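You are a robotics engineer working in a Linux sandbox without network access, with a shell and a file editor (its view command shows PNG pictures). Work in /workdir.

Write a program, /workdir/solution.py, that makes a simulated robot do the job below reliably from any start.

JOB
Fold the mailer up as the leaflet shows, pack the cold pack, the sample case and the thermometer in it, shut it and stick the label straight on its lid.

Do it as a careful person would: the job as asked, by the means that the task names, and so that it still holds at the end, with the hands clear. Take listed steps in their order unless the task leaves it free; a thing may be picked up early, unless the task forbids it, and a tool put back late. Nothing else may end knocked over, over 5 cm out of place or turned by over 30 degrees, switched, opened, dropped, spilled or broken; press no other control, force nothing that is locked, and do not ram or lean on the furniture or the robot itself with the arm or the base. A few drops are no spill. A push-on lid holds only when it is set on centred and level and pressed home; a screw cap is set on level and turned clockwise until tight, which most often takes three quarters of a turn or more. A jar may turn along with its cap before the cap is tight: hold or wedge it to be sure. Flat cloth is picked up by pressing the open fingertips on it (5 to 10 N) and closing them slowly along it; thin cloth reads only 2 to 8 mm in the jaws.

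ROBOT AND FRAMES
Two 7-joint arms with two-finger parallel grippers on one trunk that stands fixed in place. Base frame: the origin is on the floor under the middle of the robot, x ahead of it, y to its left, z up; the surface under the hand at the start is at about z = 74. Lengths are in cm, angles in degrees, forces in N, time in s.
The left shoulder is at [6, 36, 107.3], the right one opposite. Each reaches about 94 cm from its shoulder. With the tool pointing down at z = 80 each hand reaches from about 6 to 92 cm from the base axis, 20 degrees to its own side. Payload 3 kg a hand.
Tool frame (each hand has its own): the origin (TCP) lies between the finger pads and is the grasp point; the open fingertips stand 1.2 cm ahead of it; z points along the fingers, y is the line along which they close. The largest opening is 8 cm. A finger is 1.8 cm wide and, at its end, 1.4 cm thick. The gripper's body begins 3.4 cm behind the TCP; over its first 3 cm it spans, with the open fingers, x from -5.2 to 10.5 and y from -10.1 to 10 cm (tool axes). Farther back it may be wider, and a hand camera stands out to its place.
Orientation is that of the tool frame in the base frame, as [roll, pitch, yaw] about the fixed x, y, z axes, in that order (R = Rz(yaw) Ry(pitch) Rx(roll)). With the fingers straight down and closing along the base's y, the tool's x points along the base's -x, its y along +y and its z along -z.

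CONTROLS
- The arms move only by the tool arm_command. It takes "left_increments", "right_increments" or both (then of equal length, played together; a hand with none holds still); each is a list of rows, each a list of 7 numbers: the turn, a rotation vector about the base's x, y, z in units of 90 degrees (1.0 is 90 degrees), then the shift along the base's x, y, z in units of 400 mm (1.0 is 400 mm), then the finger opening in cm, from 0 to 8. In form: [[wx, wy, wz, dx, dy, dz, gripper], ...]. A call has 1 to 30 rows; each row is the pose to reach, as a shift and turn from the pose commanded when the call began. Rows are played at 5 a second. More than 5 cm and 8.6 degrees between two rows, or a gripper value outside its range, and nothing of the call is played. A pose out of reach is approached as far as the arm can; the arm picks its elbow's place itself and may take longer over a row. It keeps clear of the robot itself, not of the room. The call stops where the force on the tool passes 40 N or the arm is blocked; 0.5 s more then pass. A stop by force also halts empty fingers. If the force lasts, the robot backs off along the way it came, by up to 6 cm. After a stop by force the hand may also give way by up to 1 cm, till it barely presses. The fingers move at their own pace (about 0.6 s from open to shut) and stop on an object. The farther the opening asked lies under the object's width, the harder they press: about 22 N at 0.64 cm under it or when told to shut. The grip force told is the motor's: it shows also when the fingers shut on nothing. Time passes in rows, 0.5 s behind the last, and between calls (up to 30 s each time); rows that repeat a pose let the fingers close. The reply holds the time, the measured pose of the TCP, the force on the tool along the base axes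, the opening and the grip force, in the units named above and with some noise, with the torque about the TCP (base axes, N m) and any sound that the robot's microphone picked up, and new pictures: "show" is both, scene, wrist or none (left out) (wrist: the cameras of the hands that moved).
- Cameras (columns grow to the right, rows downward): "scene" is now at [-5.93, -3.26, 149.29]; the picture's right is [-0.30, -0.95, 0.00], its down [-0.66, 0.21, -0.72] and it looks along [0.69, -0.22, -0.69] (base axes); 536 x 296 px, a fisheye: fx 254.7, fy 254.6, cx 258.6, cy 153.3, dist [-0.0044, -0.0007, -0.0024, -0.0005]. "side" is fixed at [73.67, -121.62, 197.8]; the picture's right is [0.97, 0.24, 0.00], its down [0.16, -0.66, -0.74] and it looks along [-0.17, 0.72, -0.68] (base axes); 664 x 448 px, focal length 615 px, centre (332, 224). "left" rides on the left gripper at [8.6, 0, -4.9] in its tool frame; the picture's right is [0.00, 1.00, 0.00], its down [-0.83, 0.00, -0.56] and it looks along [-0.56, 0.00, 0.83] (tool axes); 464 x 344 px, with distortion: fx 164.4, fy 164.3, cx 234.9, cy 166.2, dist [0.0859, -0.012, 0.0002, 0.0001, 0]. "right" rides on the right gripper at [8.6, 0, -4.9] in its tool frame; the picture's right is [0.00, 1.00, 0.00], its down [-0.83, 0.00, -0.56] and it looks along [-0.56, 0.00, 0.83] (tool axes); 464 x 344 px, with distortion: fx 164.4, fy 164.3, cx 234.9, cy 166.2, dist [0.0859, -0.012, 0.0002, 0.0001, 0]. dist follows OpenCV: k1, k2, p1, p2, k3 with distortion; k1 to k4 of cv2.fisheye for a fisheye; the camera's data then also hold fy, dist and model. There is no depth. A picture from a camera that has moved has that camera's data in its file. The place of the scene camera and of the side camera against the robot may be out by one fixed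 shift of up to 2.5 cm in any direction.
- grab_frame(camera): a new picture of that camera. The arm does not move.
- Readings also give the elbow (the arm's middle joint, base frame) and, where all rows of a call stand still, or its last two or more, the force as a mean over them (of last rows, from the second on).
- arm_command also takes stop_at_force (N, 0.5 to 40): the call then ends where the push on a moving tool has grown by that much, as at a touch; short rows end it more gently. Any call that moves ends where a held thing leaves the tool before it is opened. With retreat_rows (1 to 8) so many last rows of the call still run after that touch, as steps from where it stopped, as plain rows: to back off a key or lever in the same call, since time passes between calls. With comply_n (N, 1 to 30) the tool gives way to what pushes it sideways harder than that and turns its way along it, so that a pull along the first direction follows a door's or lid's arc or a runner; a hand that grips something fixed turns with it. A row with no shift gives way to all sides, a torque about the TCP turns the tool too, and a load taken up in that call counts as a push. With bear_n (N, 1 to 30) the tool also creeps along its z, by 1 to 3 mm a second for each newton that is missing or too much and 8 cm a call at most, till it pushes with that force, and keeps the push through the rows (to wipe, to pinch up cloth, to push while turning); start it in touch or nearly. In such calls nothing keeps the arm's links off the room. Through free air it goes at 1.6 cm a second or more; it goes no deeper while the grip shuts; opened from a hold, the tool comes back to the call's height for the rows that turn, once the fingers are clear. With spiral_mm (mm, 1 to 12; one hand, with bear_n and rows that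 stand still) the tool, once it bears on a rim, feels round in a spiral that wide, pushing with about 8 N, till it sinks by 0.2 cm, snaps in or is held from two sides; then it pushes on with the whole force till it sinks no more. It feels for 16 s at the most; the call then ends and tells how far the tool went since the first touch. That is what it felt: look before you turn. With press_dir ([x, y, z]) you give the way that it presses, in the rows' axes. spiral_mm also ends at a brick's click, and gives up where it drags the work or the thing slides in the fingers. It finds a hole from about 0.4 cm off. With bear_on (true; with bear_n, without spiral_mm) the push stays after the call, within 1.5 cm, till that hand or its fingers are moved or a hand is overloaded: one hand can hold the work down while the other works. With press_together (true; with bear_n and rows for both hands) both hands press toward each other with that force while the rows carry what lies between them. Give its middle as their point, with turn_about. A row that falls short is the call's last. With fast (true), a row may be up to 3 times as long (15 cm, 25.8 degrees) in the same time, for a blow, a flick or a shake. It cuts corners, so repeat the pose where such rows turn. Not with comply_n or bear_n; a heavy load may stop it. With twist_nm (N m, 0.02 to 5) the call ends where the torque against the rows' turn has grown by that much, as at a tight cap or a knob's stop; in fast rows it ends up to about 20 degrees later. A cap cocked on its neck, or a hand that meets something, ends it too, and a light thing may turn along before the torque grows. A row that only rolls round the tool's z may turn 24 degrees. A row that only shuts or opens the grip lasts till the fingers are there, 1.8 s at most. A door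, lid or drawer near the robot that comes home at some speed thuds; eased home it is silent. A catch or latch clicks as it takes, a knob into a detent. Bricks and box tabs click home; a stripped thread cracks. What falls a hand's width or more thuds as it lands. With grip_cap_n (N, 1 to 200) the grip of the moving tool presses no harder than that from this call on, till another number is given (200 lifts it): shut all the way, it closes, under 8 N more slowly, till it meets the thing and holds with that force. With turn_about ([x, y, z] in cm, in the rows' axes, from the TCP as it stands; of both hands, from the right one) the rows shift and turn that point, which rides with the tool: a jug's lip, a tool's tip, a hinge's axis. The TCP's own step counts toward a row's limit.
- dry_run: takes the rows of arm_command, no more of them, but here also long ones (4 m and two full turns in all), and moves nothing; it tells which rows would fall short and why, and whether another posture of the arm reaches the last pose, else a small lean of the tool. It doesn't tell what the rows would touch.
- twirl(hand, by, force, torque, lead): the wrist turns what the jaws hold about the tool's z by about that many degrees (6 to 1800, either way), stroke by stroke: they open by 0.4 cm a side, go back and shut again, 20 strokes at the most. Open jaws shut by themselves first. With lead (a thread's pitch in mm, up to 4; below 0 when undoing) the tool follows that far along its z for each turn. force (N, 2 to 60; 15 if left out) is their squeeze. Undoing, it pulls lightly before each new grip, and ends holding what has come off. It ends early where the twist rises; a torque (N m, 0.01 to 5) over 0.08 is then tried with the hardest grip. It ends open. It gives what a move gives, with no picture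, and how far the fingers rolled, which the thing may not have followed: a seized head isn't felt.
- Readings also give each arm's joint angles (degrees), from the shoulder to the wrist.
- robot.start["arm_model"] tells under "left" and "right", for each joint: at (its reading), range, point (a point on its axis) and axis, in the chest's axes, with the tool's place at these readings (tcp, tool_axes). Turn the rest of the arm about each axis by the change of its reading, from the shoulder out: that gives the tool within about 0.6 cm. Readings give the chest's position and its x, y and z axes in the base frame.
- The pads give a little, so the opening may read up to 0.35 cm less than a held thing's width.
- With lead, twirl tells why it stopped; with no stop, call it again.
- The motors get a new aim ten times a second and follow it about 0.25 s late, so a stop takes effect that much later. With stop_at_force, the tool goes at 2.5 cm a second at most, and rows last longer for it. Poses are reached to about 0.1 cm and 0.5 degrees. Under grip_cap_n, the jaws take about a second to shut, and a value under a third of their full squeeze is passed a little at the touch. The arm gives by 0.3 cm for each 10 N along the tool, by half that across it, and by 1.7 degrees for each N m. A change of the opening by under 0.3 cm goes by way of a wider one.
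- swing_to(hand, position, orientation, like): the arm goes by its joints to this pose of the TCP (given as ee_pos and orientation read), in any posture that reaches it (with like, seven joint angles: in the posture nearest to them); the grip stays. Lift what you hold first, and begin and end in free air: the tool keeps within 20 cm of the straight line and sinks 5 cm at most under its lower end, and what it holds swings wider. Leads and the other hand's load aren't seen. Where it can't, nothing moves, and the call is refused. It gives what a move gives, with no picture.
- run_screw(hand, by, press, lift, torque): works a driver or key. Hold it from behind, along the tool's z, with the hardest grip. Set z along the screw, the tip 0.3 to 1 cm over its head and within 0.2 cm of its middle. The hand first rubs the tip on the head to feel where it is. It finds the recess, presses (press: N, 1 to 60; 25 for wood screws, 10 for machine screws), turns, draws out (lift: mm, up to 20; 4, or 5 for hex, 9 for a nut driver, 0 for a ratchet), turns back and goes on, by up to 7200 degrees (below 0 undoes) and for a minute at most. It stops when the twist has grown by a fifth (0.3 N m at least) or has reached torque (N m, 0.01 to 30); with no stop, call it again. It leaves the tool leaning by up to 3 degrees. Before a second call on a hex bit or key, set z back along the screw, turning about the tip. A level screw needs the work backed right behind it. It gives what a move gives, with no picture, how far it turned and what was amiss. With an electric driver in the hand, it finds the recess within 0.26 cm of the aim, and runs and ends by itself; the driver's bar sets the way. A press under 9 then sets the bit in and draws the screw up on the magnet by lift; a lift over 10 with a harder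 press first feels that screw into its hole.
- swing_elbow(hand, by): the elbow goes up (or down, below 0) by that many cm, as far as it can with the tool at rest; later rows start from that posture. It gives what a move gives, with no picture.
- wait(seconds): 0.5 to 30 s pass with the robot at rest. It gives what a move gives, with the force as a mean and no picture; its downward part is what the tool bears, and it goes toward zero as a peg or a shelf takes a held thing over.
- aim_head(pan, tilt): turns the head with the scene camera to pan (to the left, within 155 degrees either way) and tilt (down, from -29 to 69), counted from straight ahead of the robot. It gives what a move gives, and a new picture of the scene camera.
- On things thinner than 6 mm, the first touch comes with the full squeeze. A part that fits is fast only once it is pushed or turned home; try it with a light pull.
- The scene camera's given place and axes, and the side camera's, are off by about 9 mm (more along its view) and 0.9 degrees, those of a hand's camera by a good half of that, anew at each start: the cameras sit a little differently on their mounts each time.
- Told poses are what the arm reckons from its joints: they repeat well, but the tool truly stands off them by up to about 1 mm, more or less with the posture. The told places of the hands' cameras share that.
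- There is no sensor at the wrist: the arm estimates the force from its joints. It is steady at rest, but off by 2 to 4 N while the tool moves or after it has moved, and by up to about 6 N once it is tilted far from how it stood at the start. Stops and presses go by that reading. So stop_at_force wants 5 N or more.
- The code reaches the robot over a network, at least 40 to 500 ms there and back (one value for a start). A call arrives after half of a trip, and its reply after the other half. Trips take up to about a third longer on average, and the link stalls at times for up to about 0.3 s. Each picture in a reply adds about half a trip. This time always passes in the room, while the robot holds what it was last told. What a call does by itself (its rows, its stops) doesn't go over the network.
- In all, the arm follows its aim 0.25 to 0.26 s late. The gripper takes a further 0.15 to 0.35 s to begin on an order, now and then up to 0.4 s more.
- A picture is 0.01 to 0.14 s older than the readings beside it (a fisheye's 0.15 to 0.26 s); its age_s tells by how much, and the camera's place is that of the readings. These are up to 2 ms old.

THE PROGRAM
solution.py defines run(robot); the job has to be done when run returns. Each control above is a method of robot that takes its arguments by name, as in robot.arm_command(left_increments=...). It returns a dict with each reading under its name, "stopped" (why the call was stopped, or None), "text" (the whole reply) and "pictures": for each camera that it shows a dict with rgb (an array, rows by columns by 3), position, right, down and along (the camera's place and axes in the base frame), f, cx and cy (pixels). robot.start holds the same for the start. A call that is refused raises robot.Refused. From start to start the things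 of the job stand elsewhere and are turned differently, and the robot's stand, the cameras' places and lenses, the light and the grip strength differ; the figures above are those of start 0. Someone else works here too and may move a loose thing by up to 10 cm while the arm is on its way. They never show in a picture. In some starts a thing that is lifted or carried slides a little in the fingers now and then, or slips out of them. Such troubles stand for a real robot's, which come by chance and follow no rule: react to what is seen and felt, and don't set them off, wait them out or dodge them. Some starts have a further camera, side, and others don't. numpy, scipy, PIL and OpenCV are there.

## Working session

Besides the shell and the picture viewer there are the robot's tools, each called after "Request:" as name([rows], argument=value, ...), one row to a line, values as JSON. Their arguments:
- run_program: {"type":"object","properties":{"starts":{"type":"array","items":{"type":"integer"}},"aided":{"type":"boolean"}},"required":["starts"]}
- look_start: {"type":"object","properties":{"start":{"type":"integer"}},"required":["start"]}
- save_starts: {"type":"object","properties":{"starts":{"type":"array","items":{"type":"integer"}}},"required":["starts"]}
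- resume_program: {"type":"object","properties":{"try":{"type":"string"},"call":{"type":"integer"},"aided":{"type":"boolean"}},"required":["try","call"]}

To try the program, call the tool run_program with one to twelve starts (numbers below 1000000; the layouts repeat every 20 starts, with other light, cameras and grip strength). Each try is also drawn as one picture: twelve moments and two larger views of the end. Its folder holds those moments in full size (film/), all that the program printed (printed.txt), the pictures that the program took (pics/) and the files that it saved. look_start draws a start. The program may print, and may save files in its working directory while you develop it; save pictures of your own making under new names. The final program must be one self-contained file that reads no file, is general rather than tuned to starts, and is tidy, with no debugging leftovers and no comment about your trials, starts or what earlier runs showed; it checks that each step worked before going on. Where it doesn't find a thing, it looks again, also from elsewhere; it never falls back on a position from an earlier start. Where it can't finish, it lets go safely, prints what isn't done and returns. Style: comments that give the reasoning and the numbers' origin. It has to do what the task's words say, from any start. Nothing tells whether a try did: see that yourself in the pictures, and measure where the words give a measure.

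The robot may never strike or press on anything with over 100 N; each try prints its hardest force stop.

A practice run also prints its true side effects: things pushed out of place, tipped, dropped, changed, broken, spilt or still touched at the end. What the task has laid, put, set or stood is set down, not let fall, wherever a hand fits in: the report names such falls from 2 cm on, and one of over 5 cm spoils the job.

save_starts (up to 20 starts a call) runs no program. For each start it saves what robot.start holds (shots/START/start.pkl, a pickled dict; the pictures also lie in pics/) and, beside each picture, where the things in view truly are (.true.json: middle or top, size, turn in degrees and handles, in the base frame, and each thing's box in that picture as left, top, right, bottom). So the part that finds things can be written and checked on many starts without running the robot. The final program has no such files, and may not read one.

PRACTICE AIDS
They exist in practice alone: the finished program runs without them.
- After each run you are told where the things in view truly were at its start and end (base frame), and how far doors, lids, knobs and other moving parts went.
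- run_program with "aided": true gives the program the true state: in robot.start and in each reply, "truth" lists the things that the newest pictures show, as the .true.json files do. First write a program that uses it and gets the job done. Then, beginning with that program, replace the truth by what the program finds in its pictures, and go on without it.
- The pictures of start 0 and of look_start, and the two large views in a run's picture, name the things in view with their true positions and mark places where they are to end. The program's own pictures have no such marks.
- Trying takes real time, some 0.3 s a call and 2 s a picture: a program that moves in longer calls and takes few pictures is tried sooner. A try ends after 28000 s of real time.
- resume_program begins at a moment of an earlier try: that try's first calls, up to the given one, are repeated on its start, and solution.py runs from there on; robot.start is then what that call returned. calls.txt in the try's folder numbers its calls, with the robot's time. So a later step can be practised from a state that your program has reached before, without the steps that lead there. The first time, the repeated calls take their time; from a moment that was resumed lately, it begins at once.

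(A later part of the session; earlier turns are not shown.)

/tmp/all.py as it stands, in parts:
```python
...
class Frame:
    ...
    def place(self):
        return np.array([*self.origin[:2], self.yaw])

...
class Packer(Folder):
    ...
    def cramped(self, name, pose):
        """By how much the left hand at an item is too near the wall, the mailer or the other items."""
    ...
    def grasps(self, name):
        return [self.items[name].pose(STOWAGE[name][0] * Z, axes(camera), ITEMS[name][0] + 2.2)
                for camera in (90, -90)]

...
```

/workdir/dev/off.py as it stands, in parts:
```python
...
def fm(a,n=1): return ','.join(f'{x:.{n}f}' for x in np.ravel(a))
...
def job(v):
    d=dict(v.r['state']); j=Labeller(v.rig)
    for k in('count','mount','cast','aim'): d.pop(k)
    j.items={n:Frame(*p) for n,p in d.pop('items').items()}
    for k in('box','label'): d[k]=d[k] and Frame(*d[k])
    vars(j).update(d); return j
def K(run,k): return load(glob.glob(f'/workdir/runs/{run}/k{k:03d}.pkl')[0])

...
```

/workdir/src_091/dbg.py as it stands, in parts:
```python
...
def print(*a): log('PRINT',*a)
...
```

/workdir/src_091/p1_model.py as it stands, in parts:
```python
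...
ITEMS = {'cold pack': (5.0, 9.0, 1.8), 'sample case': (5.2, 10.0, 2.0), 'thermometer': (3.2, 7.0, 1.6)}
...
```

```bash
cd /workdir; ls runs/092_start105 | head -40; cut -c1-200 runs/092_start105/printed.txt | head -70; cat dev/lg.sh dev/tr.sh
```

```text
calls.txt
fail419_side.png
fail420_scene.png
fail421_left.png
fail422_right.png
fail441_side.png
fail442_scene.png
fail443_left.png
fail444_right.png
fail463_side.png
fail464_scene.png
fail465_left.png
fail466_right.png
fail485_side.png
fail486_scene.png
fail487_left.png
fail488_right.png
fail507_side.png
fail508_scene.png
fail509_left.png
fail510_right.png
film
film.png
k001.pkl
k002.pkl
k003.pkl
k004.pkl
k005.pkl
k006.pkl
k007.pkl
k008.pkl
k009.pkl
k010.pkl
k011.pkl
k012.pkl
k013.pkl
k014.pkl
k015.pkl
k016.pkl
k017.pkl
#!/bin/bash
# lg.sh [grep -v pattern]: logs of the newest call
cd /workdir; n=$(ls runs | tail -1 | cut -d_ -f1); for d in runs/${n}_*; do echo "## $d"; grep -vE "${1:-^$}" $d/log.txt | cut -c1-${W:-210}; done; date +%T
#!/bin/bash
# tr.sh start from to [q]: trace lines of newest call's run for that start
cd /workdir; d=$(ls -d runs/*_start$1* | tail -1); awk -v a=$2 -v b=$3 '$1>=a && $1<=b' $d/trace.txt | sed -E 's/[a-z_]+:([0-9]+) /@\1 /g' | { if [ -z "$4" ]; then sed -E 's/ q[-0-9,]+//g'; else cat; fi; }
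```

```bash
cd /workdir; grep -v '^  k' runs/092_start105/log.txt | cut -c1-230 | head -40; echo; grep -v '^  k' runs/092_start107/log.txt | cut -c1-230 | head -50
```

```text
== 0 find the things call 0 t=0
  table 25.5 75.5 53.5 23.0 label 60.8,-24.6,-81.3 mount 0.4,-0.1,0.1,-0.3,0.2,0.2 -0.1,0.3,0.4,0.5,0.5,-0.0
== 1 make room for the blank call 32 t=51
== 2 fold the front wall call 81 t=140
   TEXT 103 lift_front_wall:1352 stopped in row 2 (left hand): the force on the tool passed its limit at 40 N (the readings are from after the stop); the commanded pose is now the measured one
== 3 fold the back wall call 132 t=226
== 4 fold the left ears call 192 t=331
== 5 raise the left flap call 224 t=390
== 6 lock the left side call 235 t=414
   TEXT 288 roll_flap:1454 seat_tabs:1492 stopped in row 4 (left hand): the held thing left the tool; the commanded pose is now the measured one
   TEXT 304 roll_flap:1454 seat_tabs:1509 heard: click, click
== 7 fold the right ears call 310 t=567
== 8 raise the right flap call 353 t=637
== 9 lock the right side call 363 t=658
   TEXT 375 lock_side:1552 roll_flap:1453 stopped in row 7 (right hand): the held thing left the tool; the commanded pose is now the measured one
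   TEXT 390 roll_flap:1454 seat_tabs:1506 heard: click, click
== 10 set the box straight call 395 t=719
== 11 pack the cold pack call 408 t=742
   TEXT 419 pack:1745 pick:1664 stopped in row 5 (left hand): the force on the tool passed its limit at 40 N (the readings are from after the stop); the commanded pose is now the measured one
FAIL Failed('the arm stopped: stopped in row 5 (left hand): the force on the tool passed its limit at 40 N (the readings are from after the stop); the commanded pose is now the measured one') pack:1745 pick:1664 move:659 together:
  truth BW=86 FW=88 LBE=90 LFE=90 LIW=93 LOW=90 LWT=86 RBE=90 RFE=90 RIW=90 ROW=90 RWT=89 [47.8, -2.0, 74.1] -90.0
PRINT A try to pack the cold pack failed: the arm stopped: stopped in row 5 (left hand): the force on the tool passed its limit at 40 N (the readings are from after the stop); the commanded pose is now the measured one.
== 11 pack the cold pack call 433 t=776
   TEXT 441 pack:1745 pick:1664 stopped in row 5 (left hand): the force on the tool passed its limit at 40 N (the readings are from after the stop); the commanded pose is now the measured one
FAIL Failed('the arm stopped: stopped in row 5 (left hand): the force on the tool passed its limit at 40 N (the readings are from after the stop); the commanded pose is now the measured one') pack:1745 pick:1664 move:659 together:
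  truth BW=86 FW=88 LBE=90 LFE=90 LIW=93 LOW=90 LWT=86 RBE=90 RFE=90 RIW=90 ROW=90 RWT=89 [47.8, -2.0, 74.1] -90.0
PRINT A try to pack the cold pack failed: the arm stopped: stopped in row 5 (left hand): the force on the tool passed its limit at 40 N (the readings are from after the stop); the commanded pose is now the measured one.
== 11 pack the cold pack call 455 t=803
   TEXT 463 pack:1745 pick:1664 stopped in row 5 (left hand): the force on the tool passed its limit at 40 N (the readings are from after the stop); the commanded pose is now the measured one
FAIL Failed('the arm stopped: stopped in row 5 (left hand): the force on the tool passed its limit at 40 N (the readings are from after the stop); the commanded pose is now the measured one') pack:1745 pick:1664 move:659 together:
  truth BW=86 FW=88 LBE=90 LFE=90 LIW=93 LOW=90 LWT=86 RBE=90 RFE=90 RIW=90 ROW=90 RWT=89 [47.8, -2.0, 74.1] -90.0
PRINT A try to pack the cold pack failed: the arm stopped: stopped in row 5 (left hand): the force on the tool passed its limit at 40 N (the readings are from after the stop); the commanded pose is now the measured one.
== 11 pack the cold pack call 477 t=831
   TEXT 485 pack:1745 pick:1664 stopped in row 5 (left hand): the force on the tool passed its limit at 40 N (the readings are from after the stop); the commanded pose is now the measured one
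FAIL Failed('the arm stopped: stopped in row 5 (left hand): the force on the tool passed its limit at 40 N (the readings are from after the stop); the commanded pose is now the measured one') pack:1745 pick:1664 move:659 together:
  truth BW=86 FW=88 LBE=90 LFE=90 LIW=93 LOW=90 LWT=86 RBE=90 RFE=90 RIW=90 ROW=90 RWT=89 [47.8, -2.0, 74.1] -90.0
PRINT A try to pack the cold pack failed: the arm stopped: stopped in row 5 (left hand): the force on the tool passed its limit at 40 N (the readings are from after the stop); the commanded pose is now the measured one.
== 11 pack the cold pack call 499 t=859
   TEXT 507 pack:1745 pick:1664 stopped in row 5 (left hand): the force on the tool passed its limit at 40 N (the readings are from after the stop); the commanded pose is now the measured one
FAIL Failed('the arm stopped: stopped in row 5 (left hand): the force on the tool passed its limit at 40 N (the readings are from after the stop); the commanded pose is now the measured one') pack:1745 pick:1664 move:659 together:

== 0 find the things call 0 t=0
  table 20.5 69.5 53.5 22.0 label 35.0,-34.9,-88.0 mount 0.3,0.2,0.6,-0.3,-0.5,-0.1 -0.0,0.0,-0.2,0.4,0.0,0.1
== 1 make room for the blank call 32 t=49
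== 2 fold the front wall call 46 t=74
   TEXT 84 lift_front_wall:1352 stopped in row 2 (left hand): the force on the tool passed its limit at 40 N (the readings are from after the stop); the commanded pose is now the measured one
== 3 fold the back wall call 108 t=168
== 4 fold the left ears call 164 t=268
== 5 raise the left flap call 196 t=324
== 6 lock the left side call 207 t=346
   TEXT 253 roll_flap:1454 seat_tabs:1494 stopped in row 3 (left hand): the held thing left the tool; the commanded pose is now the measured one
   TEXT 267 roll_flap:1454 seat_tabs:1509 heard: click, click
== 7 fold the right ears call 273 t=478
== 8 raise the right flap call 335 t=564
== 9 lock the right side call 345 t=585
   TEXT 364 roll_flap:1454 seat_tabs:1496 heard: click, click
== 10 set the box straight call 370 t=637
== 11 pack the cold pack call 384 t=662
   TEXT 398 pack:1748 leave_table:1636 stopped in row 3 (left hand): the held thing left the tool; the commanded pose is now the measured one
FAIL Failed('the cold pack is not in the fingers') pack:1750 feel_item:1675
  truth BW=86 FW=88 LBE=90 LFE=90 LIW=94 LOW=90 LWT=86 RBE=90 RFE=90 RIW=89 ROW=90 RWT=91 [47.8, -3.0, 74.1] -90.0
PRINT A try to pack the cold pack failed: the cold pack is not in the fingers.
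== 11 pack the cold pack call 412 t=700
== 12 pack the sample case call 441 t=747
   TEXT 463 pick:1660 draw_out:1649 stopped in row 2 (left hand): the force on the tool passed its limit at 40 N (the readings are from after the stop); the commanded pose is now the measured one
FAIL Failed('the arm stopped: stopped in row 2 (left hand): the force on the tool passed its limit at 40 N (the readings are from after the stop); the commanded pose is now the measured one') pack:1745 pick:1660 draw_out:1649 pres
  truth BW=86 FW=88 LBE=90 LFE=90 LIW=94 LOW=90 LWT=86 RBE=90 RFE=90 RIW=89 ROW=90 RWT=91 [47.8, -3.0, 74.1] -90.0
PRINT A try to pack the sample case failed: the arm stopped: stopped in row 2 (left hand): the force on the tool passed its limit at 40 N (the readings are from after the stop); the commanded pose is now the measured one.
   TEXT 482  stopped (left hand): the force on the tool passed its limit at 40 N (the readings are from after the stop); the commanded pose is now the measured one
== 12 pack the sample case call 482 t=806
   TEXT 485 pack:1744 find_item:958 stopped (left hand): the force on the tool passed its limit at 40 N (the readings are from after the stop); the commanded pose is now the measured one
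FAIL Failed('the arm stopped: stopped (left hand): the force on the tool passed its limit at 40 N (the readings are from after the stop); the commanded pose is now the measured one') pack:1744 find_item:958 look_at:763 swing:722 g
  truth BW=86 FW=88 LBE=90 LFE=90 LIW=94 LOW=90 LWT=86 RBE=90 RFE=90 RIW=89 ROW=90 RWT=91 [47.8, -3.0, 74.1] -90.0
PRINT A try to pack the sample case failed: the arm stopped: stopped (left hand): the force on the tool passed its limit at 40 N (the readings are from after the stop); the commanded pose is now the measured one.
== 12 pack the sample case call 498 t=828
   TEXT 519 pick:1660 draw_out:1649 left hand out of reach, approached as far as the arm can: row 1 (row 1: joint 7 at its end (1 is at the shoulder); short by 1.9 cm and 0.0 degrees)
FAIL Failed('a pose is out of reach') pack:1745 pick:1660 draw_out:1649 press:710 move:659 together:650
  truth BW=86 FW=88 LBE=90 LFE=90 LIW=94 LOW=90 LWT=86 RBE=90 RFE=90 RIW=89 ROW=90 RWT=91 [47.8, -3.0, 74.1] -90.0
PRINT A try to pack the sample case failed: a pose is out of reach.
== 12 pack the sample case call 536 t=881
   TEXT 555 pick:1660 draw_out:1649 left hand out of reach, approached as far as the arm can: row 1 (row 1: joint 7 at its end (1 is at the shoulder); short by 2.0 cm and 0.0 degrees)
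FAIL Failed('a pose is out of reach') pack:1745 pick:1660 draw_out:1649 press:710 move:659 together:650
  truth BW=86 FW=88 LBE=90 LFE=90 LIW=94 LOW=90 LWT=86 RBE=90 RFE=90 RIW=89 ROW=90 RWT=91 [47.8, -3.0, 74.1] -90.0
PRINT A try to pack the sample case failed: a pose is out of reach.
== 12 pack the sample case call 572 t=932
   TEXT 591 pick:1660 draw_out:1649 left hand out of reach, approached as far as the arm can: row 1 (row 1: joint 7 at its end (1 is at the shoulder); short by 2.0 cm and 0.0 degrees)
FAIL Failed('a pose is out of reach') pack:1745 pick:1660 draw_out:1649 press:710 move:659 together:650
  truth BW=86 FW=88 LBE=90 LFE=90 LIW=94 LOW=90 LWT=86 RBE=90 RFE=90 RIW=89 ROW=90 RWT=91 [47.8, -3.0, 74.1] -90.0
PRINT A try to pack the sample case failed: a pose is out of reach.
PRINT Not done: pack the sample case, pack the thermometer, fold the right wing, fold the tuck, fold the left wing, shut the lid, lay the label on, press the label on, take the hands away.
```

```bash
cd /workdir; dev/tr.sh 105 395 422 | cut -c1-220; cat src/dbg.py | head -110
```

```text
396 @1283 @1263 l:41.16,21.15,78.84 f1,1,0 o0.28 r:42.41,-5.09,99.09 f-1,-1,-1 o7.99
397 @1284 @1273 l:41.16,21.17,78.84 f1,2,3 o0.28 r:49.78,-13.12,103.07 f-1,0,-1 o7.99
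398 @1284 @1273 l:41.15,21.17,78.84 f2,2,2 o0.28 r:46.99,-31.02,103.20 f-1,-1,-1 o7.99
399 @1284 @1275 l:41.14,5.22,79.22 f1,3,-2 o0.28 r:46.99,-31.00,103.21 f-1,-0,1 o7.99
400 @1284 @1276 l:41.14,5.20,78.88 f0,2,3 o0.28 r:46.99,-31.01,103.21 f-0,-1,1 o7.99
401 @1285 @1183 l:41.12,5.23,78.88 f0,2,3 o0.28 r:44.88,-20.93,99.12 f-0,-1,0 o7.99
403 @1285 @1183 l:41.12,5.24,78.88 f1,1,3 o0.28 r:46.94,-22.23,106.57 f-1,-1,1 o7.99
405 @1556 @1256 l:41.13,5.14,78.78 f0,1,-1 o3.97 r:46.94,-22.23,106.56 f-1,-1,1 o7.99
406 @1556 @1257 l:40.51,6.05,84.63 f1,2,-1 o3.97 r:46.97,-22.25,106.55 f-2,-1,0 o7.99
407 @1556 @1258 l:40.50,6.00,87.16 f1,1,-1 o3.97 r:46.96,-22.27,106.56 f-1,-0,0 o7.99
408 @1556 @1258 l:40.53,6.03,91.11 f0,2,-2 o3.97 r:46.97,-22.28,106.55 f-0,-0,-0 o7.99
409 @1738 @1183 l:40.50,6.04,91.16 f-0,1,-0 o3.97 r:44.86,-21.02,99.15 f0,-1,1 o7.99
411 @1740 @1722 l:46.74,-2.11,101.54 f-0,-2,2 o3.97 r:44.89,-21.02,99.17 f-0,-1,-1 o7.99
412 @1740 @1722 l:46.73,-2.11,101.54 f0,-2,2 o7.97 r:44.88,-21.01,99.18 f-0,-1,-1 o7.99
414 @1744 @958 l:48.38,29.98,103.41 f2,-3,1 o7.97 r:44.89,-21.03,99.17 f0,-1,0 o7.99
416 @1661 @1624 l:48.23,35.75,91.20 f0,0,-0 o7.97 r:44.87,-21.01,99.18 f-1,-1,-0 o7.99
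417 @1661 @1624 l:48.26,35.77,81.67 f-0,1,1 o7.97 r:44.89,-21.01,99.17 f0,-0,0 o7.99
419 @1745 @1664 l:48.06,35.94,77.20 f-1,1,2 o7.18 r:44.89,-21.03,99.18 f0,-1,-1 o7.99


# ---- development only ----
import pickle, traceback, builtins, time, base64
def log(*a):
    with open('log.txt','a') as f: f.write(' '.join(map(str,a))+'\n')
def print(*a): log('PRINT',*a)
def fm(a,n=1): return ','.join(f'{x:.{n}f}' for x in np.ravel(a))
TRUTH={}; NEW={}; COUNT=[0,0]; JOB=[]
def short(n): return ''.join(w[0] for w in n.split()).upper()
def tname(n):
    w=n.split()[-1]
    return 'mailer '+{'front':'front wall','back':'back wall','tuck':'tuck flap'}.get(n, n.replace('outer','outer wall').replace('inner','inner wall').replace('top','wall top').replace('wing','lid wing'))
class Spy:
    def __init__(s,r):
        s.r=r; s.start=dict(r.start); s.Refused=r.Refused; s.note(r.start)
        s.start.setdefault('arm_model',AM)
    def note(s,r):
        if r.get('truth'):
            NEW.clear(); NEW.update({t['name']:t for t in r['truth']}); TRUTH.update(NEW)
    def __getattr__(s,n):
        def f(**k):
            COUNT[1]+=1
            r=getattr(s.r,n)(**k); s.note(r)
            if n!='grab_frame':
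                with open('moves.pkl','ab') as f: pickle.dump((n,k,{a:b for a,b in r.items() if a not in('pictures','truth')}),f)
                extra=[l for l in r['text'].split('\n') if not l.startswith(('clock','left_','right_','chest','head pan','left joints allow','right joints allow','stops so far','hardest press')) and 'as was asked' not in l]
                fr=[f for f in traceback.extract_stack() if f.name in vars(Packer) or f.name in vars(Labeller) or f.name in vars(Folder) or f.name in vars(Scene)]
                at=' '.join(f'{f.name}:{f.lineno}' for f in fr[-2:])
                if extra: log('   TEXT',COUNT[1],at,' | '.join(extra)[:170])
                if r['left_elbow'][1]>41.5: log('   ELBOW',COUNT[1],at,fm(r['left_elbow'],0))
                F=[np.linalg.norm(r[h+'_contact_force']) for h in HANDS]
                with open('trace.txt','a') as f: f.write(f"{COUNT[1]} {at} "+' '.join(f"{h[0]}:{fm(r[h+'_ee_pos'],2)} f{fm(r[h+'_contact_force'],0)} o{r[h+'_opening']} q{fm(np.array(r[h+'_joint angles'])[2:],0)}" for h in HANDS)+'\n')
            return r
        return f
_init=Rig.__init__
Rig.__init__=lambda s,r:_init(s,Spy(r))
def state(j): return {**{k:(v.place().tolist()+[v.origin[2]] if isinstance(v,Frame) else v) for k,v in vars(j).items() if k not in('rig','items','picked_at')},'items':{n:f.place() for n,f in j.items.items()},'mount':j.rig.mount,'cast':j.rig.cast,'aim':{h:tuple(p) for h,p in j.rig.aim.items()},'count':list(COUNT)}
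_sinit=Folder.__init__
def sinit(s,rig):
    _sinit(s,rig); JOB.append(s)
    if RESUME:
        d=pickle.loads(base64.b64decode(RESUME)); COUNT[:]=d.pop('count')
        rig.mount,rig.cast=d.pop('mount'),d.pop('cast'); rig.aim={h:Pose(*p) for h,p in d.pop('aim').items()}
        s.items={n:Frame(*p) for n,p in d.pop('items').items()}; s.box=Frame(*d.pop('box')); s.label=Frame(*d.pop('label')); vars(s).update(d)
Folder.__init__=sinit
_look=Rig.look
def look(s,hand):
    NEW.clear(); v=_look(s,hand); COUNT[0]+=1
    r=dict(s.reading); r.update(truth=list(NEW.values()),mount=s.mount,cast=s.cast,hand=hand,state=state(JOB[0]),pictures={hand:r['pictures'][hand]})
    pickle.dump(r,open(f'k{COUNT[0]:03d}.pkl','wb'))
    return v
Rig.look=look
def err(F,n,period=360):
    if n not in NEW: return fm(F.place())
    t=NEW[n]; return fm(F.place(),0)+' err '+fm([*(F.origin[:2]-t['centre'][:2]),wrap(F.yaw-t['yaw'],period)])
_fit=Scene.fit_box; SH=[0]
def fit(s,*a):
    r=_fit(s,*a); SH[0]=max(SH[0],r[1]); return r
Scene.fit_box=fit
_see=Scene.see_box; LAST={}
def see(s,view,*unsure):
    SH[0]=0; ok=_see(s,view,*unsure); out=[]
    for n,a in s.folds.items():
        t=NEW.get(tname(n),{}).get('now')
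        if n in unsure or (t is not None and (abs(t-LAST.get(n,0))>4)): out.append(f'{short(n)}={a:.0f}'+('' if t is None else f'/{t:.0f}')); LAST[n]=t or 0
    log(f'  k{COUNT[0]}{view.hand[0]} {SH[0]:.2f}',err(s.box,'mailer'),*out); return ok
Scene.see_box=see
_fb=fit_block
def fit_block(view,m,*a):
    F,sh=_fb(view,m,*a); log(f'  k{COUNT[0]} {m} {sh:.2f}',err(F,'label' if m=='paper' else [n for n in ITEMS if ITEMS[n][1]==a[0][1]][0],180)); return F,sh
_ins=Labeller.inspect
def ins(s,h):
    r=_ins(s,h); log('  inspect',fm(r),NEW.get('label',{}).get('centre'),NEW.get('label',{}).get('yaw'),'hold',fm(s.hold)); return r
Labeller.inspect=ins
_fo=fit_outline
def fit_outline(v,m,*a):
    r=_fo(v,m,*a)
    if len(r[0])==4: log('  fit',fm(r[0]),round(r[1],2))
    return r
_steps=steps
def steps(job):
    def wrapped(i,name,step):
        def f(*a):
            log(f'== {i} {name} call {COUNT[1]} t={job.rig.reading["clock"]:.0f}')
            if i: pickle.dump(state(job),open(f'state{i}_{COUNT[1]}.pkl','wb'))
            try: step(*a)
            except Exception as e:
                log('FAIL',repr(e)[:200],*[f'{f.name}:{f.lineno}' for f in traceback.extract_tb(e.__traceback__)[1:]])
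                for c in ('side','scene','left','right'):
                    try: cv2.imwrite(f'fail{COUNT[1]}_{c}.png',job.rig.robot.grab_frame(camera=c)['pictures'][c]['rgb'][:,:,::-1])
                    except Exception: pass
                log('  truth',*[f"{short(n)[1:]}={t['now']:.0f}" for n,t in sorted(TRUTH.items()) if abs(t.get('now',0))>2],TRUTH.get('mailer',{}).get('centre'),TRUTH.get('mailer',{}).get('yaw'))
                raise
            if not i: log('  table',job.edge,job.leaflet,job.wall,job.leaflet_end,'label',fm(job.label.place()),'mount',fm(job.rig.mount['left']),fm(job.rig.mount['right']))
        return f
    return [(n,wrapped(i,n,s),*a) for i,(n,s,*a) in enumerate(_steps(job))][FIRST:LAST_STEP+1]
def peek(tag,cams=('side','scene'),pat=''):
    r=JOB[0].rig.robot; seen={}
    for c in cams:
        try: cv2.imwrite(f'peek{COUNT[1]}_{c}.png',r.grab_frame(camera=c)['pictures'][c]['rgb'][:,:,::-1]); seen.update(NEW)
        except Exception: pass
    log('  peek',COUNT[1],tag,*[f"{short(n)[1:]}={t['now']:.1f}" for n,t in sorted(seen.items()) if abs(t.get('now',0))>2 and pat in n],seen.get('mailer',{}).get('centre'))
```

```bash
cd /workdir; cat dev/off.py | head -50; grep -n -A14 '== 11 pack the cold pack call 408' runs/092_start105/log.txt | cut -c1-150; sed -n '/== 1 make/,/== 2/p' runs/092_start105/log.txt | cut -c1-120 | head -30
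```

```text
"""offline helpers"""
import sys,pickle,glob,os,time; os.environ['OMP_NUM_THREADS']=os.environ['OPENBLAS_NUM_THREADS']='1'
SRC=''.join(open(f).read() for f in sorted(glob.glob('/workdir/src/p[0-9]*.py'))); open('/tmp/all.py','w').write(SRC); exec(compile(SRC,'/tmp/all.py','exec'))
exec(open('/workdir/src/am.py').read())
def fm(a,n=1): return ','.join(f'{x:.{n}f}' for x in np.ravel(a))
class Dummy: pass
def load(path,mount=None,cast=None):
    r=pickle.load(open(path,'rb')); d=Dummy(); r.setdefault('arm_model',AM); d.start=r; g=Rig(d)
    g.mount=mount or r.get('mount',g.mount); g.cast=cast or r.get('cast',g.cast)
    v=View(r['pictures'][r['hand']],r['hand'],g); v.T={t['name']:t for t in r['truth']}; v.rig=g; v.r=r
    return v
def tf(v,n='mailer',z=74): t=v.T[n]; return Frame(*t['centre'][:2],t['yaw'],z)
def show(v,parts=(),k=1,mat=None):
    im=np.clip(v.rgb*(125/v.rgb.mean()),0,255).astype('u1')[:,:,::-1] if mat is None else np.dstack([v.rating[m]*255 for m in mat]).astype('u1')
    im=cv2.resize((im*(.5+.5*v.clear[...,None])).astype('u1'),None,fx=k,fy=k,interpolation=cv2.INTER_CUBIC)
    for p in parts: cv2.polylines(im,[cv2.convexHull((((p+.5)*k-.5)*8).astype('i4'))],True,(0,255,255),1,cv2.LINE_AA,3)
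    return im
def mont(ims,c,path='/workdir/pics/m.png'):
    ims=list(ims); ims+=[ims[0]*0]*(-len(ims)%c); cv2.imwrite(path,np.vstack([np.hstack(ims[i:i+c]) for i in range(0,len(ims),c)]))
def job(v):
    d=dict(v.r['state']); j=Labeller(v.rig)
    for k in('count','mount','cast','aim'): d.pop(k)
    j.items={n:Frame(*p) for n,p in d.pop('items').items()}
    for k in('box','label'): d[k]=d[k] and Frame(*d[k])
    vars(j).update(d); return j
def K(run,k): return load(glob.glob(f'/workdir/runs/{run}/k{k:03d}.pkl')[0])

def moves(p):
    f=open(glob.glob(f'/workdir/runs/{p}/moves.pkl')[0],'rb'); out=[]
    while True:
        try: out.append(pickle.load(f))
        except EOFError: return out
72:== 11 pack the cold pack call 408 t=742
73-  k43r 0.97 48,-2,-90 err -0.2,-0.1,-0.3
74-  k45 item 0.51 48,35,-105 err -0.2,-0.3,38.7
75-  k45 item 1.00 48,36,36 err 0.0,0.1,-0.1
76-  k45 item 1.00 48,36,37 err 0.0,0.1,0.9
77-  k45 item 1.00 48,36,37 err 0.0,0.1,0.7
78-  k46 item 0.35 48,38,-87 err 0.1,1.9,56.6
79-  k46 item 0.99 48,36,36 err -0.2,0.2,0.3
80-  k46 item 0.99 48,36,36 err -0.2,0.2,0.4
81-  k46 item 0.94 48,36,37 err 0.1,-0.1,0.8
82-   TEXT 419 pack:1745 pick:1664 stopped in row 5 (left hand): the force on the tool passed its limit at 40 N (the readings are from after the stop)
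83-FAIL Failed('the arm stopped: stopped in row 5 (left hand): the force on the tool passed its limit at 40 N (the readings are from after the stop); 
84-  truth BW=86 FW=88 LBE=90 LFE=90 LIW=93 LOW=90 LWT=86 RBE=90 RFE=90 RIW=90 ROW=90 RWT=89 [47.8, -2.0, 74.1] -90.0
85-PRINT A try to pack the cold pack failed: the arm stopped: stopped in row 5 (left hand): the force on the tool passed its limit at 40 N (the readin
86-== 11 pack the cold pack call 433 t=776
== 1 make room for the blank call 32 t=51
  k11 item 0.44 48,39,-54 err 0.3,3.1,90.0
  k11 item 0.94 48,36,37 err -0.2,0.3,0.9
  k11 item 0.93 48,36,37 err -0.2,0.3,1.0
  k11 item 0.94 48,36,37 err -0.2,0.3,0.9
  k12 item 0.81 35,32,-99 err 0.4,0.1,2.2
  k12 item 0.40 38,34,-9 err 3.1,2.1,-87.5
  k12 item 0.48 38,32,80 err 3.8,-0.5,1.3
  k12 item 0.81 35,32,-100 err 0.4,0.1,1.4
  k13 item 0.89 40,30,-100 err -0.1,0.1,0.9
  k13 item 0.51 42,32,-2 err 1.7,1.9,-80.5
  k13 item 0.89 40,30,80 err -0.1,0.1,0.9
  k13 item 0.89 40,30,-100 err -0.1,0.1,1.0
  k14 item 0.48 59,31,-67 err 1.1,2.6,-86.4
  k14 item 0.97 58,29,17 err 0.0,0.3,-1.5
  k14 item 0.94 58,29,18 err 0.0,0.3,-0.5
  k14 item 0.99 58,29,18 err 0.0,0.3,-0.6
== 2 fold the front wall call 81 t=140
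```

```bash
cd /workdir; python3 -c "
import cv2,numpy as np
a=[cv2.imread(f'runs/092_start105/'+n) for n in ('fail419_side.png','fail421_left.png')]
import glob
b=sorted(glob.glob('runs/092_start107/fail*'))
print(b)
b=[cv2.imread(n) for n in b[:4] if 'right' not in n]
ims=[cv2.resize(i,(600,420)) for i in a+b if i is not None]
while len(ims)%3: ims.append(ims[0]*0)
cv2.imwrite('pics/m.png',np.vstack([np.hstack(ims[i:i+3]) for i in range(0,len(ims),3)]))
"
```

```text
['runs/092_start107/fail399_side.png', 'runs/092_start107/fail400_scene.png', 'runs/092_start107/fail401_left.png', 'runs/092_start107/fail402_right.png', 'runs/092_start107/fail463_side.png', 'runs/092_start107/fail464_scene.png', 'runs/092_start107/fail465_left.png', 'runs/092_start107/fail466_right.png', 'runs/092_start107/fail485_side.png', 'runs/092_start107/fail486_scene.png', 'runs/092_start107/fail487_left.png', 'runs/092_start107/fail488_right.png', 'runs/092_start107/fail519_side.png', 'runs/092_start107/fail520_scene.png', 'runs/092_start107/fail521_left.png', 'runs/092_start107/fail522_right.png', 'runs/092_start107/fail555_side.png', 'runs/092_start107/fail556_scene.png', 'runs/092_start107/fail557_left.png', 'runs/092_start107/fail558_right.png', 'runs/092_start107/fail591_side.png', 'runs/092_start107/fail592_scene.png', 'runs/092_start107/fail593_left.png', 'runs/092_start107/fail594_right.png']
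```

View /workdir/pics/m.png

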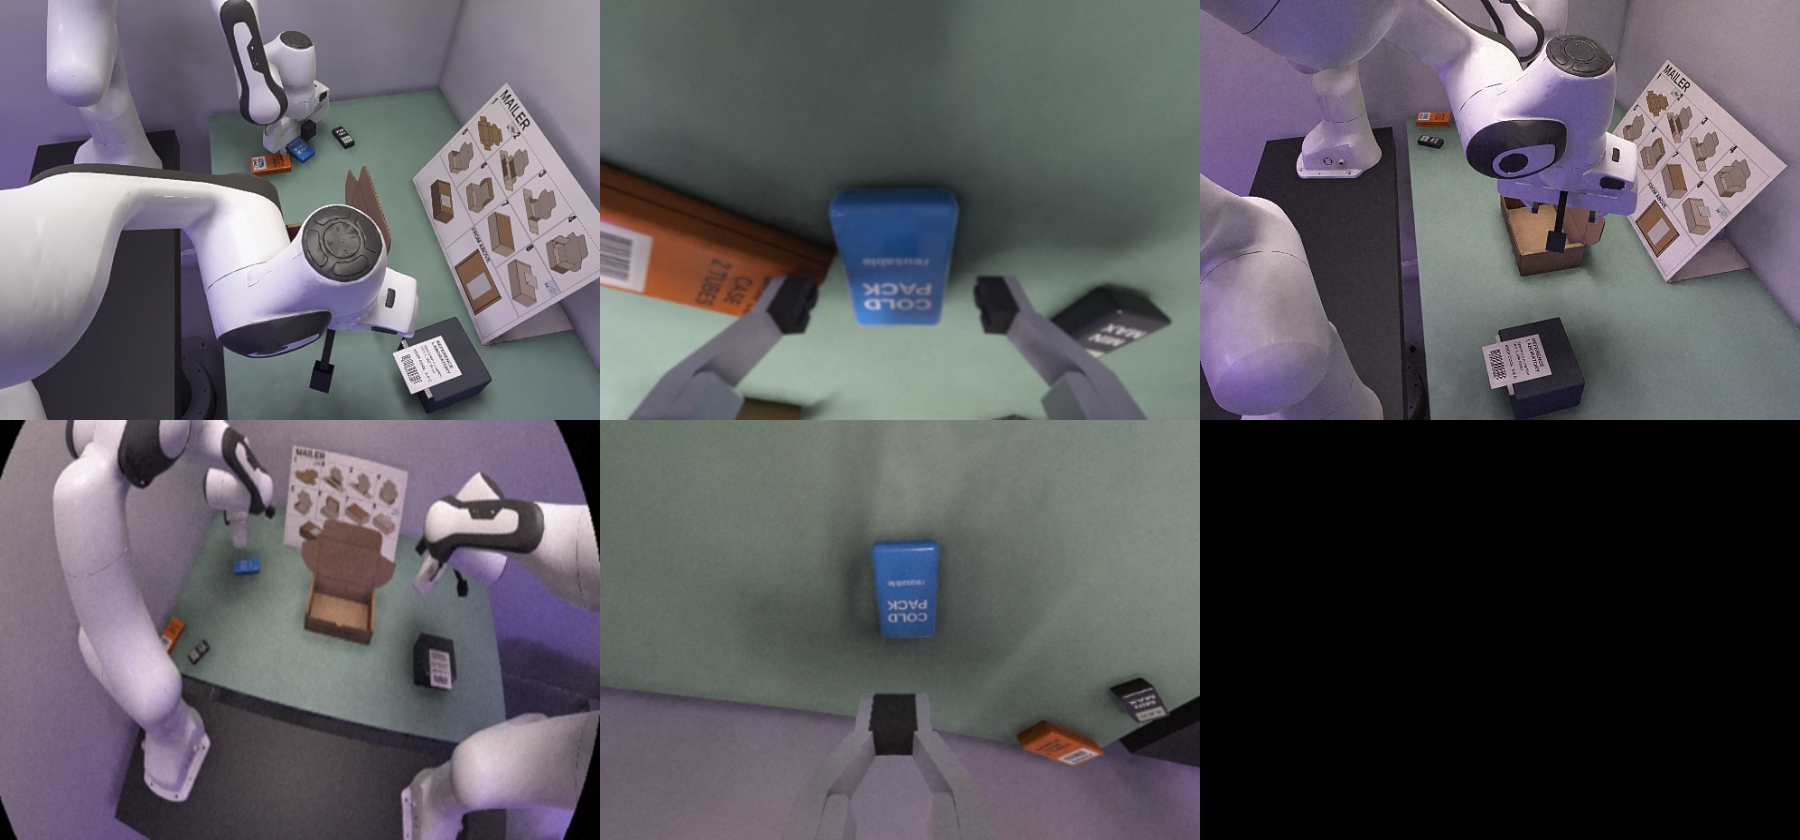

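```bash
cd /workdir/dev; cat > t.py <<'E'
from off import *
for run,ks in (('092_start105',(9,10,11,12,13,14,15,16,20,25,30,45,46)),('092_start107',(9,10,11,12,13))):
  for k in ks:
    v=K(run,k); j=job(v)
    print(run,k,v.hand,'stored',{n[:4]:fm(f.place()) for n,f in j.items.items()},'| true',{n[:4]:fm([*v.T[n]['centre'][:2],v.T[n]['yaw']]) for n in ITEMS if n in v.T})
v=K('092_start105',46); j=job(v)
print([j.cramped('cold pack',p) for p in j.grasps('cold pack')])
print(ITEMS)
E
python3 t.py; sed -n 1,86p ../src/p1_model.py
```

```text
092_start105 9 left stored {} | true {'cold': '48.1,35.5,-144.0', 'samp': '34.5,32.2,-101.0', 'ther': '57.7,28.6,-161.0'}
092_start105 10 right stored {'cold': '48.0,35.6,35.9', 'samp': '34.5,32.4,-98.2', 'ther': '57.4,29.0,13.9'} | true {'cold': '48.1,35.5,-144.0', 'samp': '34.5,32.2,-101.0', 'ther': '57.7,28.6,-161.0'}
092_start105 11 left stored {'cold': '48.0,35.6,35.9', 'samp': '34.5,32.4,-98.2', 'ther': '57.4,29.0,13.9'} | true {'cold': '48.1,35.5,-144.0', 'samp': '34.5,32.2,-101.0', 'ther': '57.7,28.6,-161.0'}
092_start105 12 left stored {'cold': '48.0,36.0,36.9', 'samp': '34.5,32.4,-98.2', 'ther': '57.4,29.0,13.9'} | true {'cold': '48.2,35.7,-144.0', 'samp': '34.5,32.2,-101.0', 'ther': '57.7,28.6,-161.0'}
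092_start105 13 left stored {'cold': '48.0,36.0,36.9', 'samp': '41.0,30.0,-98.2', 'ther': '57.4,29.0,13.9'} | true {'cold': '48.2,35.7,-144.0', 'samp': '40.5,29.9,-101.0', 'ther': '57.7,28.6,-161.0'}
092_start105 14 left stored {'cold': '48.0,36.0,36.9', 'samp': '41.0,30.0,79.9', 'ther': '57.4,29.0,13.9'} | true {'cold': '48.2,35.7,-144.0', 'samp': '41.1,29.9,-101.0', 'ther': '57.7,28.6,-161.0'}
092_start105 15 left stored {'cold': '48.0,36.0,36.9', 'samp': '41.0,30.0,79.9', 'ther': '61.0,38.0,18.4'} | true {'cold': '48.2,35.7,-144.0', 'samp': '41.1,29.9,-101.0', 'ther': '61.1,37.7,-162.0'}
092_start105 16 left stored {'cold': '48.0,36.0,36.9', 'samp': '41.0,30.0,79.9', 'ther': '61.0,38.0,18.4'} | true {'cold': '48.2,35.7,-144.0', 'samp': '41.1,29.9,-101.0', 'ther': '61.1,37.7,-162.0'}
092_start105 20 left stored {'cold': '48.0,36.0,36.9', 'samp': '41.0,30.0,79.9', 'ther': '61.0,38.0,18.4'} | true {'cold': '48.2,35.7,-144.0', 'samp': '41.1,29.9,-101.0', 'ther': '61.1,37.7,-162.0'}
092_start105 25 left stored {'cold': '48.0,36.0,36.9', 'samp': '41.0,30.0,79.9', 'ther': '61.0,38.0,18.4'} | true {'cold': '48.2,35.7,-144.0', 'samp': '41.1,29.9,-101.0', 'ther': '61.1,37.7,-162.0'}
092_start105 30 right stored {'cold': '48.0,36.0,36.9', 'samp': '41.0,30.0,79.9', 'ther': '61.0,38.0,18.4'} | true {'cold': '48.2,35.7,-144.0', 'samp': '40.7,31.3,-90.0', 'ther': '61.1,37.7,-162.0'}
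092_start105 45 left stored {'cold': '48.0,36.0,36.9', 'samp': '41.0,30.0,79.9', 'ther': '61.0,38.0,18.4'} | true {'cold': '48.2,35.7,-144.0', 'samp': '40.7,31.3,-90.0', 'ther': '61.1,37.7,-162.0'}
092_start105 46 left stored {'cold': '48.2,35.8,36.7', 'samp': '41.0,30.0,79.9', 'ther': '61.0,38.0,18.4'} | true {'cold': '48.2,35.7,-144.0', 'samp': '40.7,31.3,-90.0', 'ther': '61.1,37.7,-162.0'}
092_start107 9 left stored {} | true {'cold': '55.7,29.5,17.0', 'samp': '29.0,49.3,-103.0', 'ther': '27.1,37.9,59.0'}
092_start107 10 right stored {'cold': '55.7,29.6,17.1', 'samp': '29.0,49.3,77.8', 'ther': '27.1,38.0,59.6'} | true {'cold': '55.7,29.5,17.0', 'samp': '29.0,49.3,-103.0', 'ther': '27.1,37.9,59.0'}
092_start107 11 left stored {'cold': '55.7,29.6,17.1', 'samp': '29.0,49.3,77.8', 'ther': '27.1,38.0,59.6'} | true {'cold': '55.7,29.5,17.0', 'samp': '29.0,49.3,-103.0', 'ther': '27.1,37.9,59.0'}
092_start107 12 left stored {'cold': '58.0,32.0,16.8', 'samp': '29.0,49.3,77.8', 'ther': '27.1,38.0,59.6'} | true {'cold': '58.0,31.8,17.0', 'samp': '29.0,49.3,-103.0', 'ther': '27.1,37.9,59.0'}
092_start107 13 left stored {'cold': '58.0,32.0,16.8', 'samp': '29.0,49.3,77.8', 'ther': '27.1,38.0,59.6'} | true {'cold': '58.0,31.8,17.0', 'samp': '29.0,49.3,-103.0', 'ther': '27.1,37.9,59.0'}
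[np.float64(0.1273319833036372), np.float64(0.1273319833036372)]
{'cold pack': (5.0, 9.0, 1.8), 'sample case': (5.2, 10.0, 2.0), 'thermometer': (3.2, 7.0, 1.6)}

# ---------------------------------------------------------------------- the things and their sizes
# All sizes were measured in hand-camera pictures of the things.

CARD = 0.3          # the card's thickness; creases turn about its middle
HALF_DEPTH = 6.4    # from the middle of the floor to the front and back creases
LID = 12.45         # from the lid's hinge to the tuck's crease
TUCK = 5.85
LID_TOP = 6.5       # the shut lid's height
ITEMS = {'cold pack': (5.0, 9.0, 1.8), 'sample case': (5.2, 10.0, 2.0), 'thermometer': (3.2, 7.0, 1.6)}
LABEL = (7.0, 9.5, 0.02)
LABEL_Z = TABLE_Z + 7.5   # the top of the feeder


def rect(u0, u1, v0, v1):
    return np.array([(u0, v0), (u1, v0), (u1, v1), (u0, v1)], float)


FLOOR = rect(-10.3, 10.3, -HALF_DEPTH, HALF_DEPTH)
FEEDER = rect(-6, 6, -2.3, 9.5)   # in the label's frame; the label's front end hangs over it


def blank_panels():
    """name: (parent, a point of the crease, its axis, outline in the flat blank)."""
    ear = np.array([(10, 6.65), (16, 6.65), (16, 10.9), (13.6, 12.2), (10, 12.5)])
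    wing = np.array([(9.17, 13), (10.6, 13.4), (12.4, 14.9), (13.9, 17), (14.65, 19.1), (14.55, 22.65),
                     (9.17, 24.6)])
    inner = np.array([(17.3, -6.1), (23.5, -5.8), (23.5, 5.8), (17.3, 6.1)])
    tuck = np.array([(-8.8, 25.15), (8.8, 25.15), (8.6, 29.7), (7.2, 30.9), (-7.2, 30.9), (-8.6, 29.7)])
    panels = {'floor': (None, 0 * X, X, FLOOR),
              'front': ('floor', -6.4 * Y, -X, rect(-10, 10, -12.65, -6.4)),
              'back': ('floor', 6.4 * Y, X, rect(-10, 10, 6.4, 12.7)),
              'lid': ('back', 12.7 * Y, X, rect(-9.17, 9.17, 12.7, 25.15)),
              'tuck': ('lid', 25.15 * Y, X, tuck)}
    for side, s in SIGN.items():
        for name, parent, u, outline in (
                ('front ear', 'front', 10, ear * [1, -1]), ('back ear', 'back', 10, ear),
                ('outer', 'floor', 10.3, rect(10.3, 16.63, -6.4, 6.4)),
                ('top', side + ' outer', 16.63, rect(16.63, 17.3, -6.1, 6.1)),
                ('inner', side + ' top', 17.3, inner), ('wing', 'lid', 9.17, wing)):
            panels[f'{side} {name}'] = (parent, s * u * X, -s * Y, outline * [s, 1])
    return panels


PANELS = blank_panels()


def slab(outline, height):
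    return np.array([(u, v, z) for z in (0, height) for u, v in outline])


def rim(corners):
    """Points all round an outline."""
    return np.concatenate(np.linspace(corners, np.roll(corners, 1, 0), 5))


SLABS = {name: slab(panel[3], CARD) for name, panel in PANELS.items()}


def mailer_shape(folds):
    """The corners of each panel, for creases folded by these angles."""
    placed = {None: (np.eye(3), np.zeros(3))}
    for name, (parent, point, axis, _) in PANELS.items():
        R, shift = placed[parent]
        turned = R @ rot(axis, folds[name]) if folds.get(name) else R
        placed[name] = turned, shift + (R - turned) @ (point + Z * CARD / 2)
    return [SLABS[name] @ placed[name][0].T + placed[name][1] for name in PANELS]


def block_shape(size):
    return [slab(rect(-size[0] / 2, size[0] / 2, -size[1] / 2, size[1] / 2), size[2])]


def hand_shape(opening):
    """Fingers, body and camera as blocks in tool axes, from the fingertips (task text)."""
    def block(x0, x1, y0, y1, near, far):
        return slab(rect(x0, x1, y0, y1), near - far) - near * Z
    half = opening / 2
    blocks = [block(-2, 2, -10.1, 10.1, 4.6, 7), block(-5.2, 3.2, -10.3, 10.3, 7, 14),
              block(3, 11.3, -2.1, 2.1, 6.9, 11.6)]
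    for s in (-1, 1):
        blocks += [block(-0.9, 0.9, s * half, s * (half + 1.5), 0, 2),
                   np.r_[block(-0.9, 0.9, s * half, s * (half + 1.5), 1, 2),
                         block(-1.1, 1.1, s * half, s * (half + 2.7), 3.6, 4.8)]]
    return blocks
```

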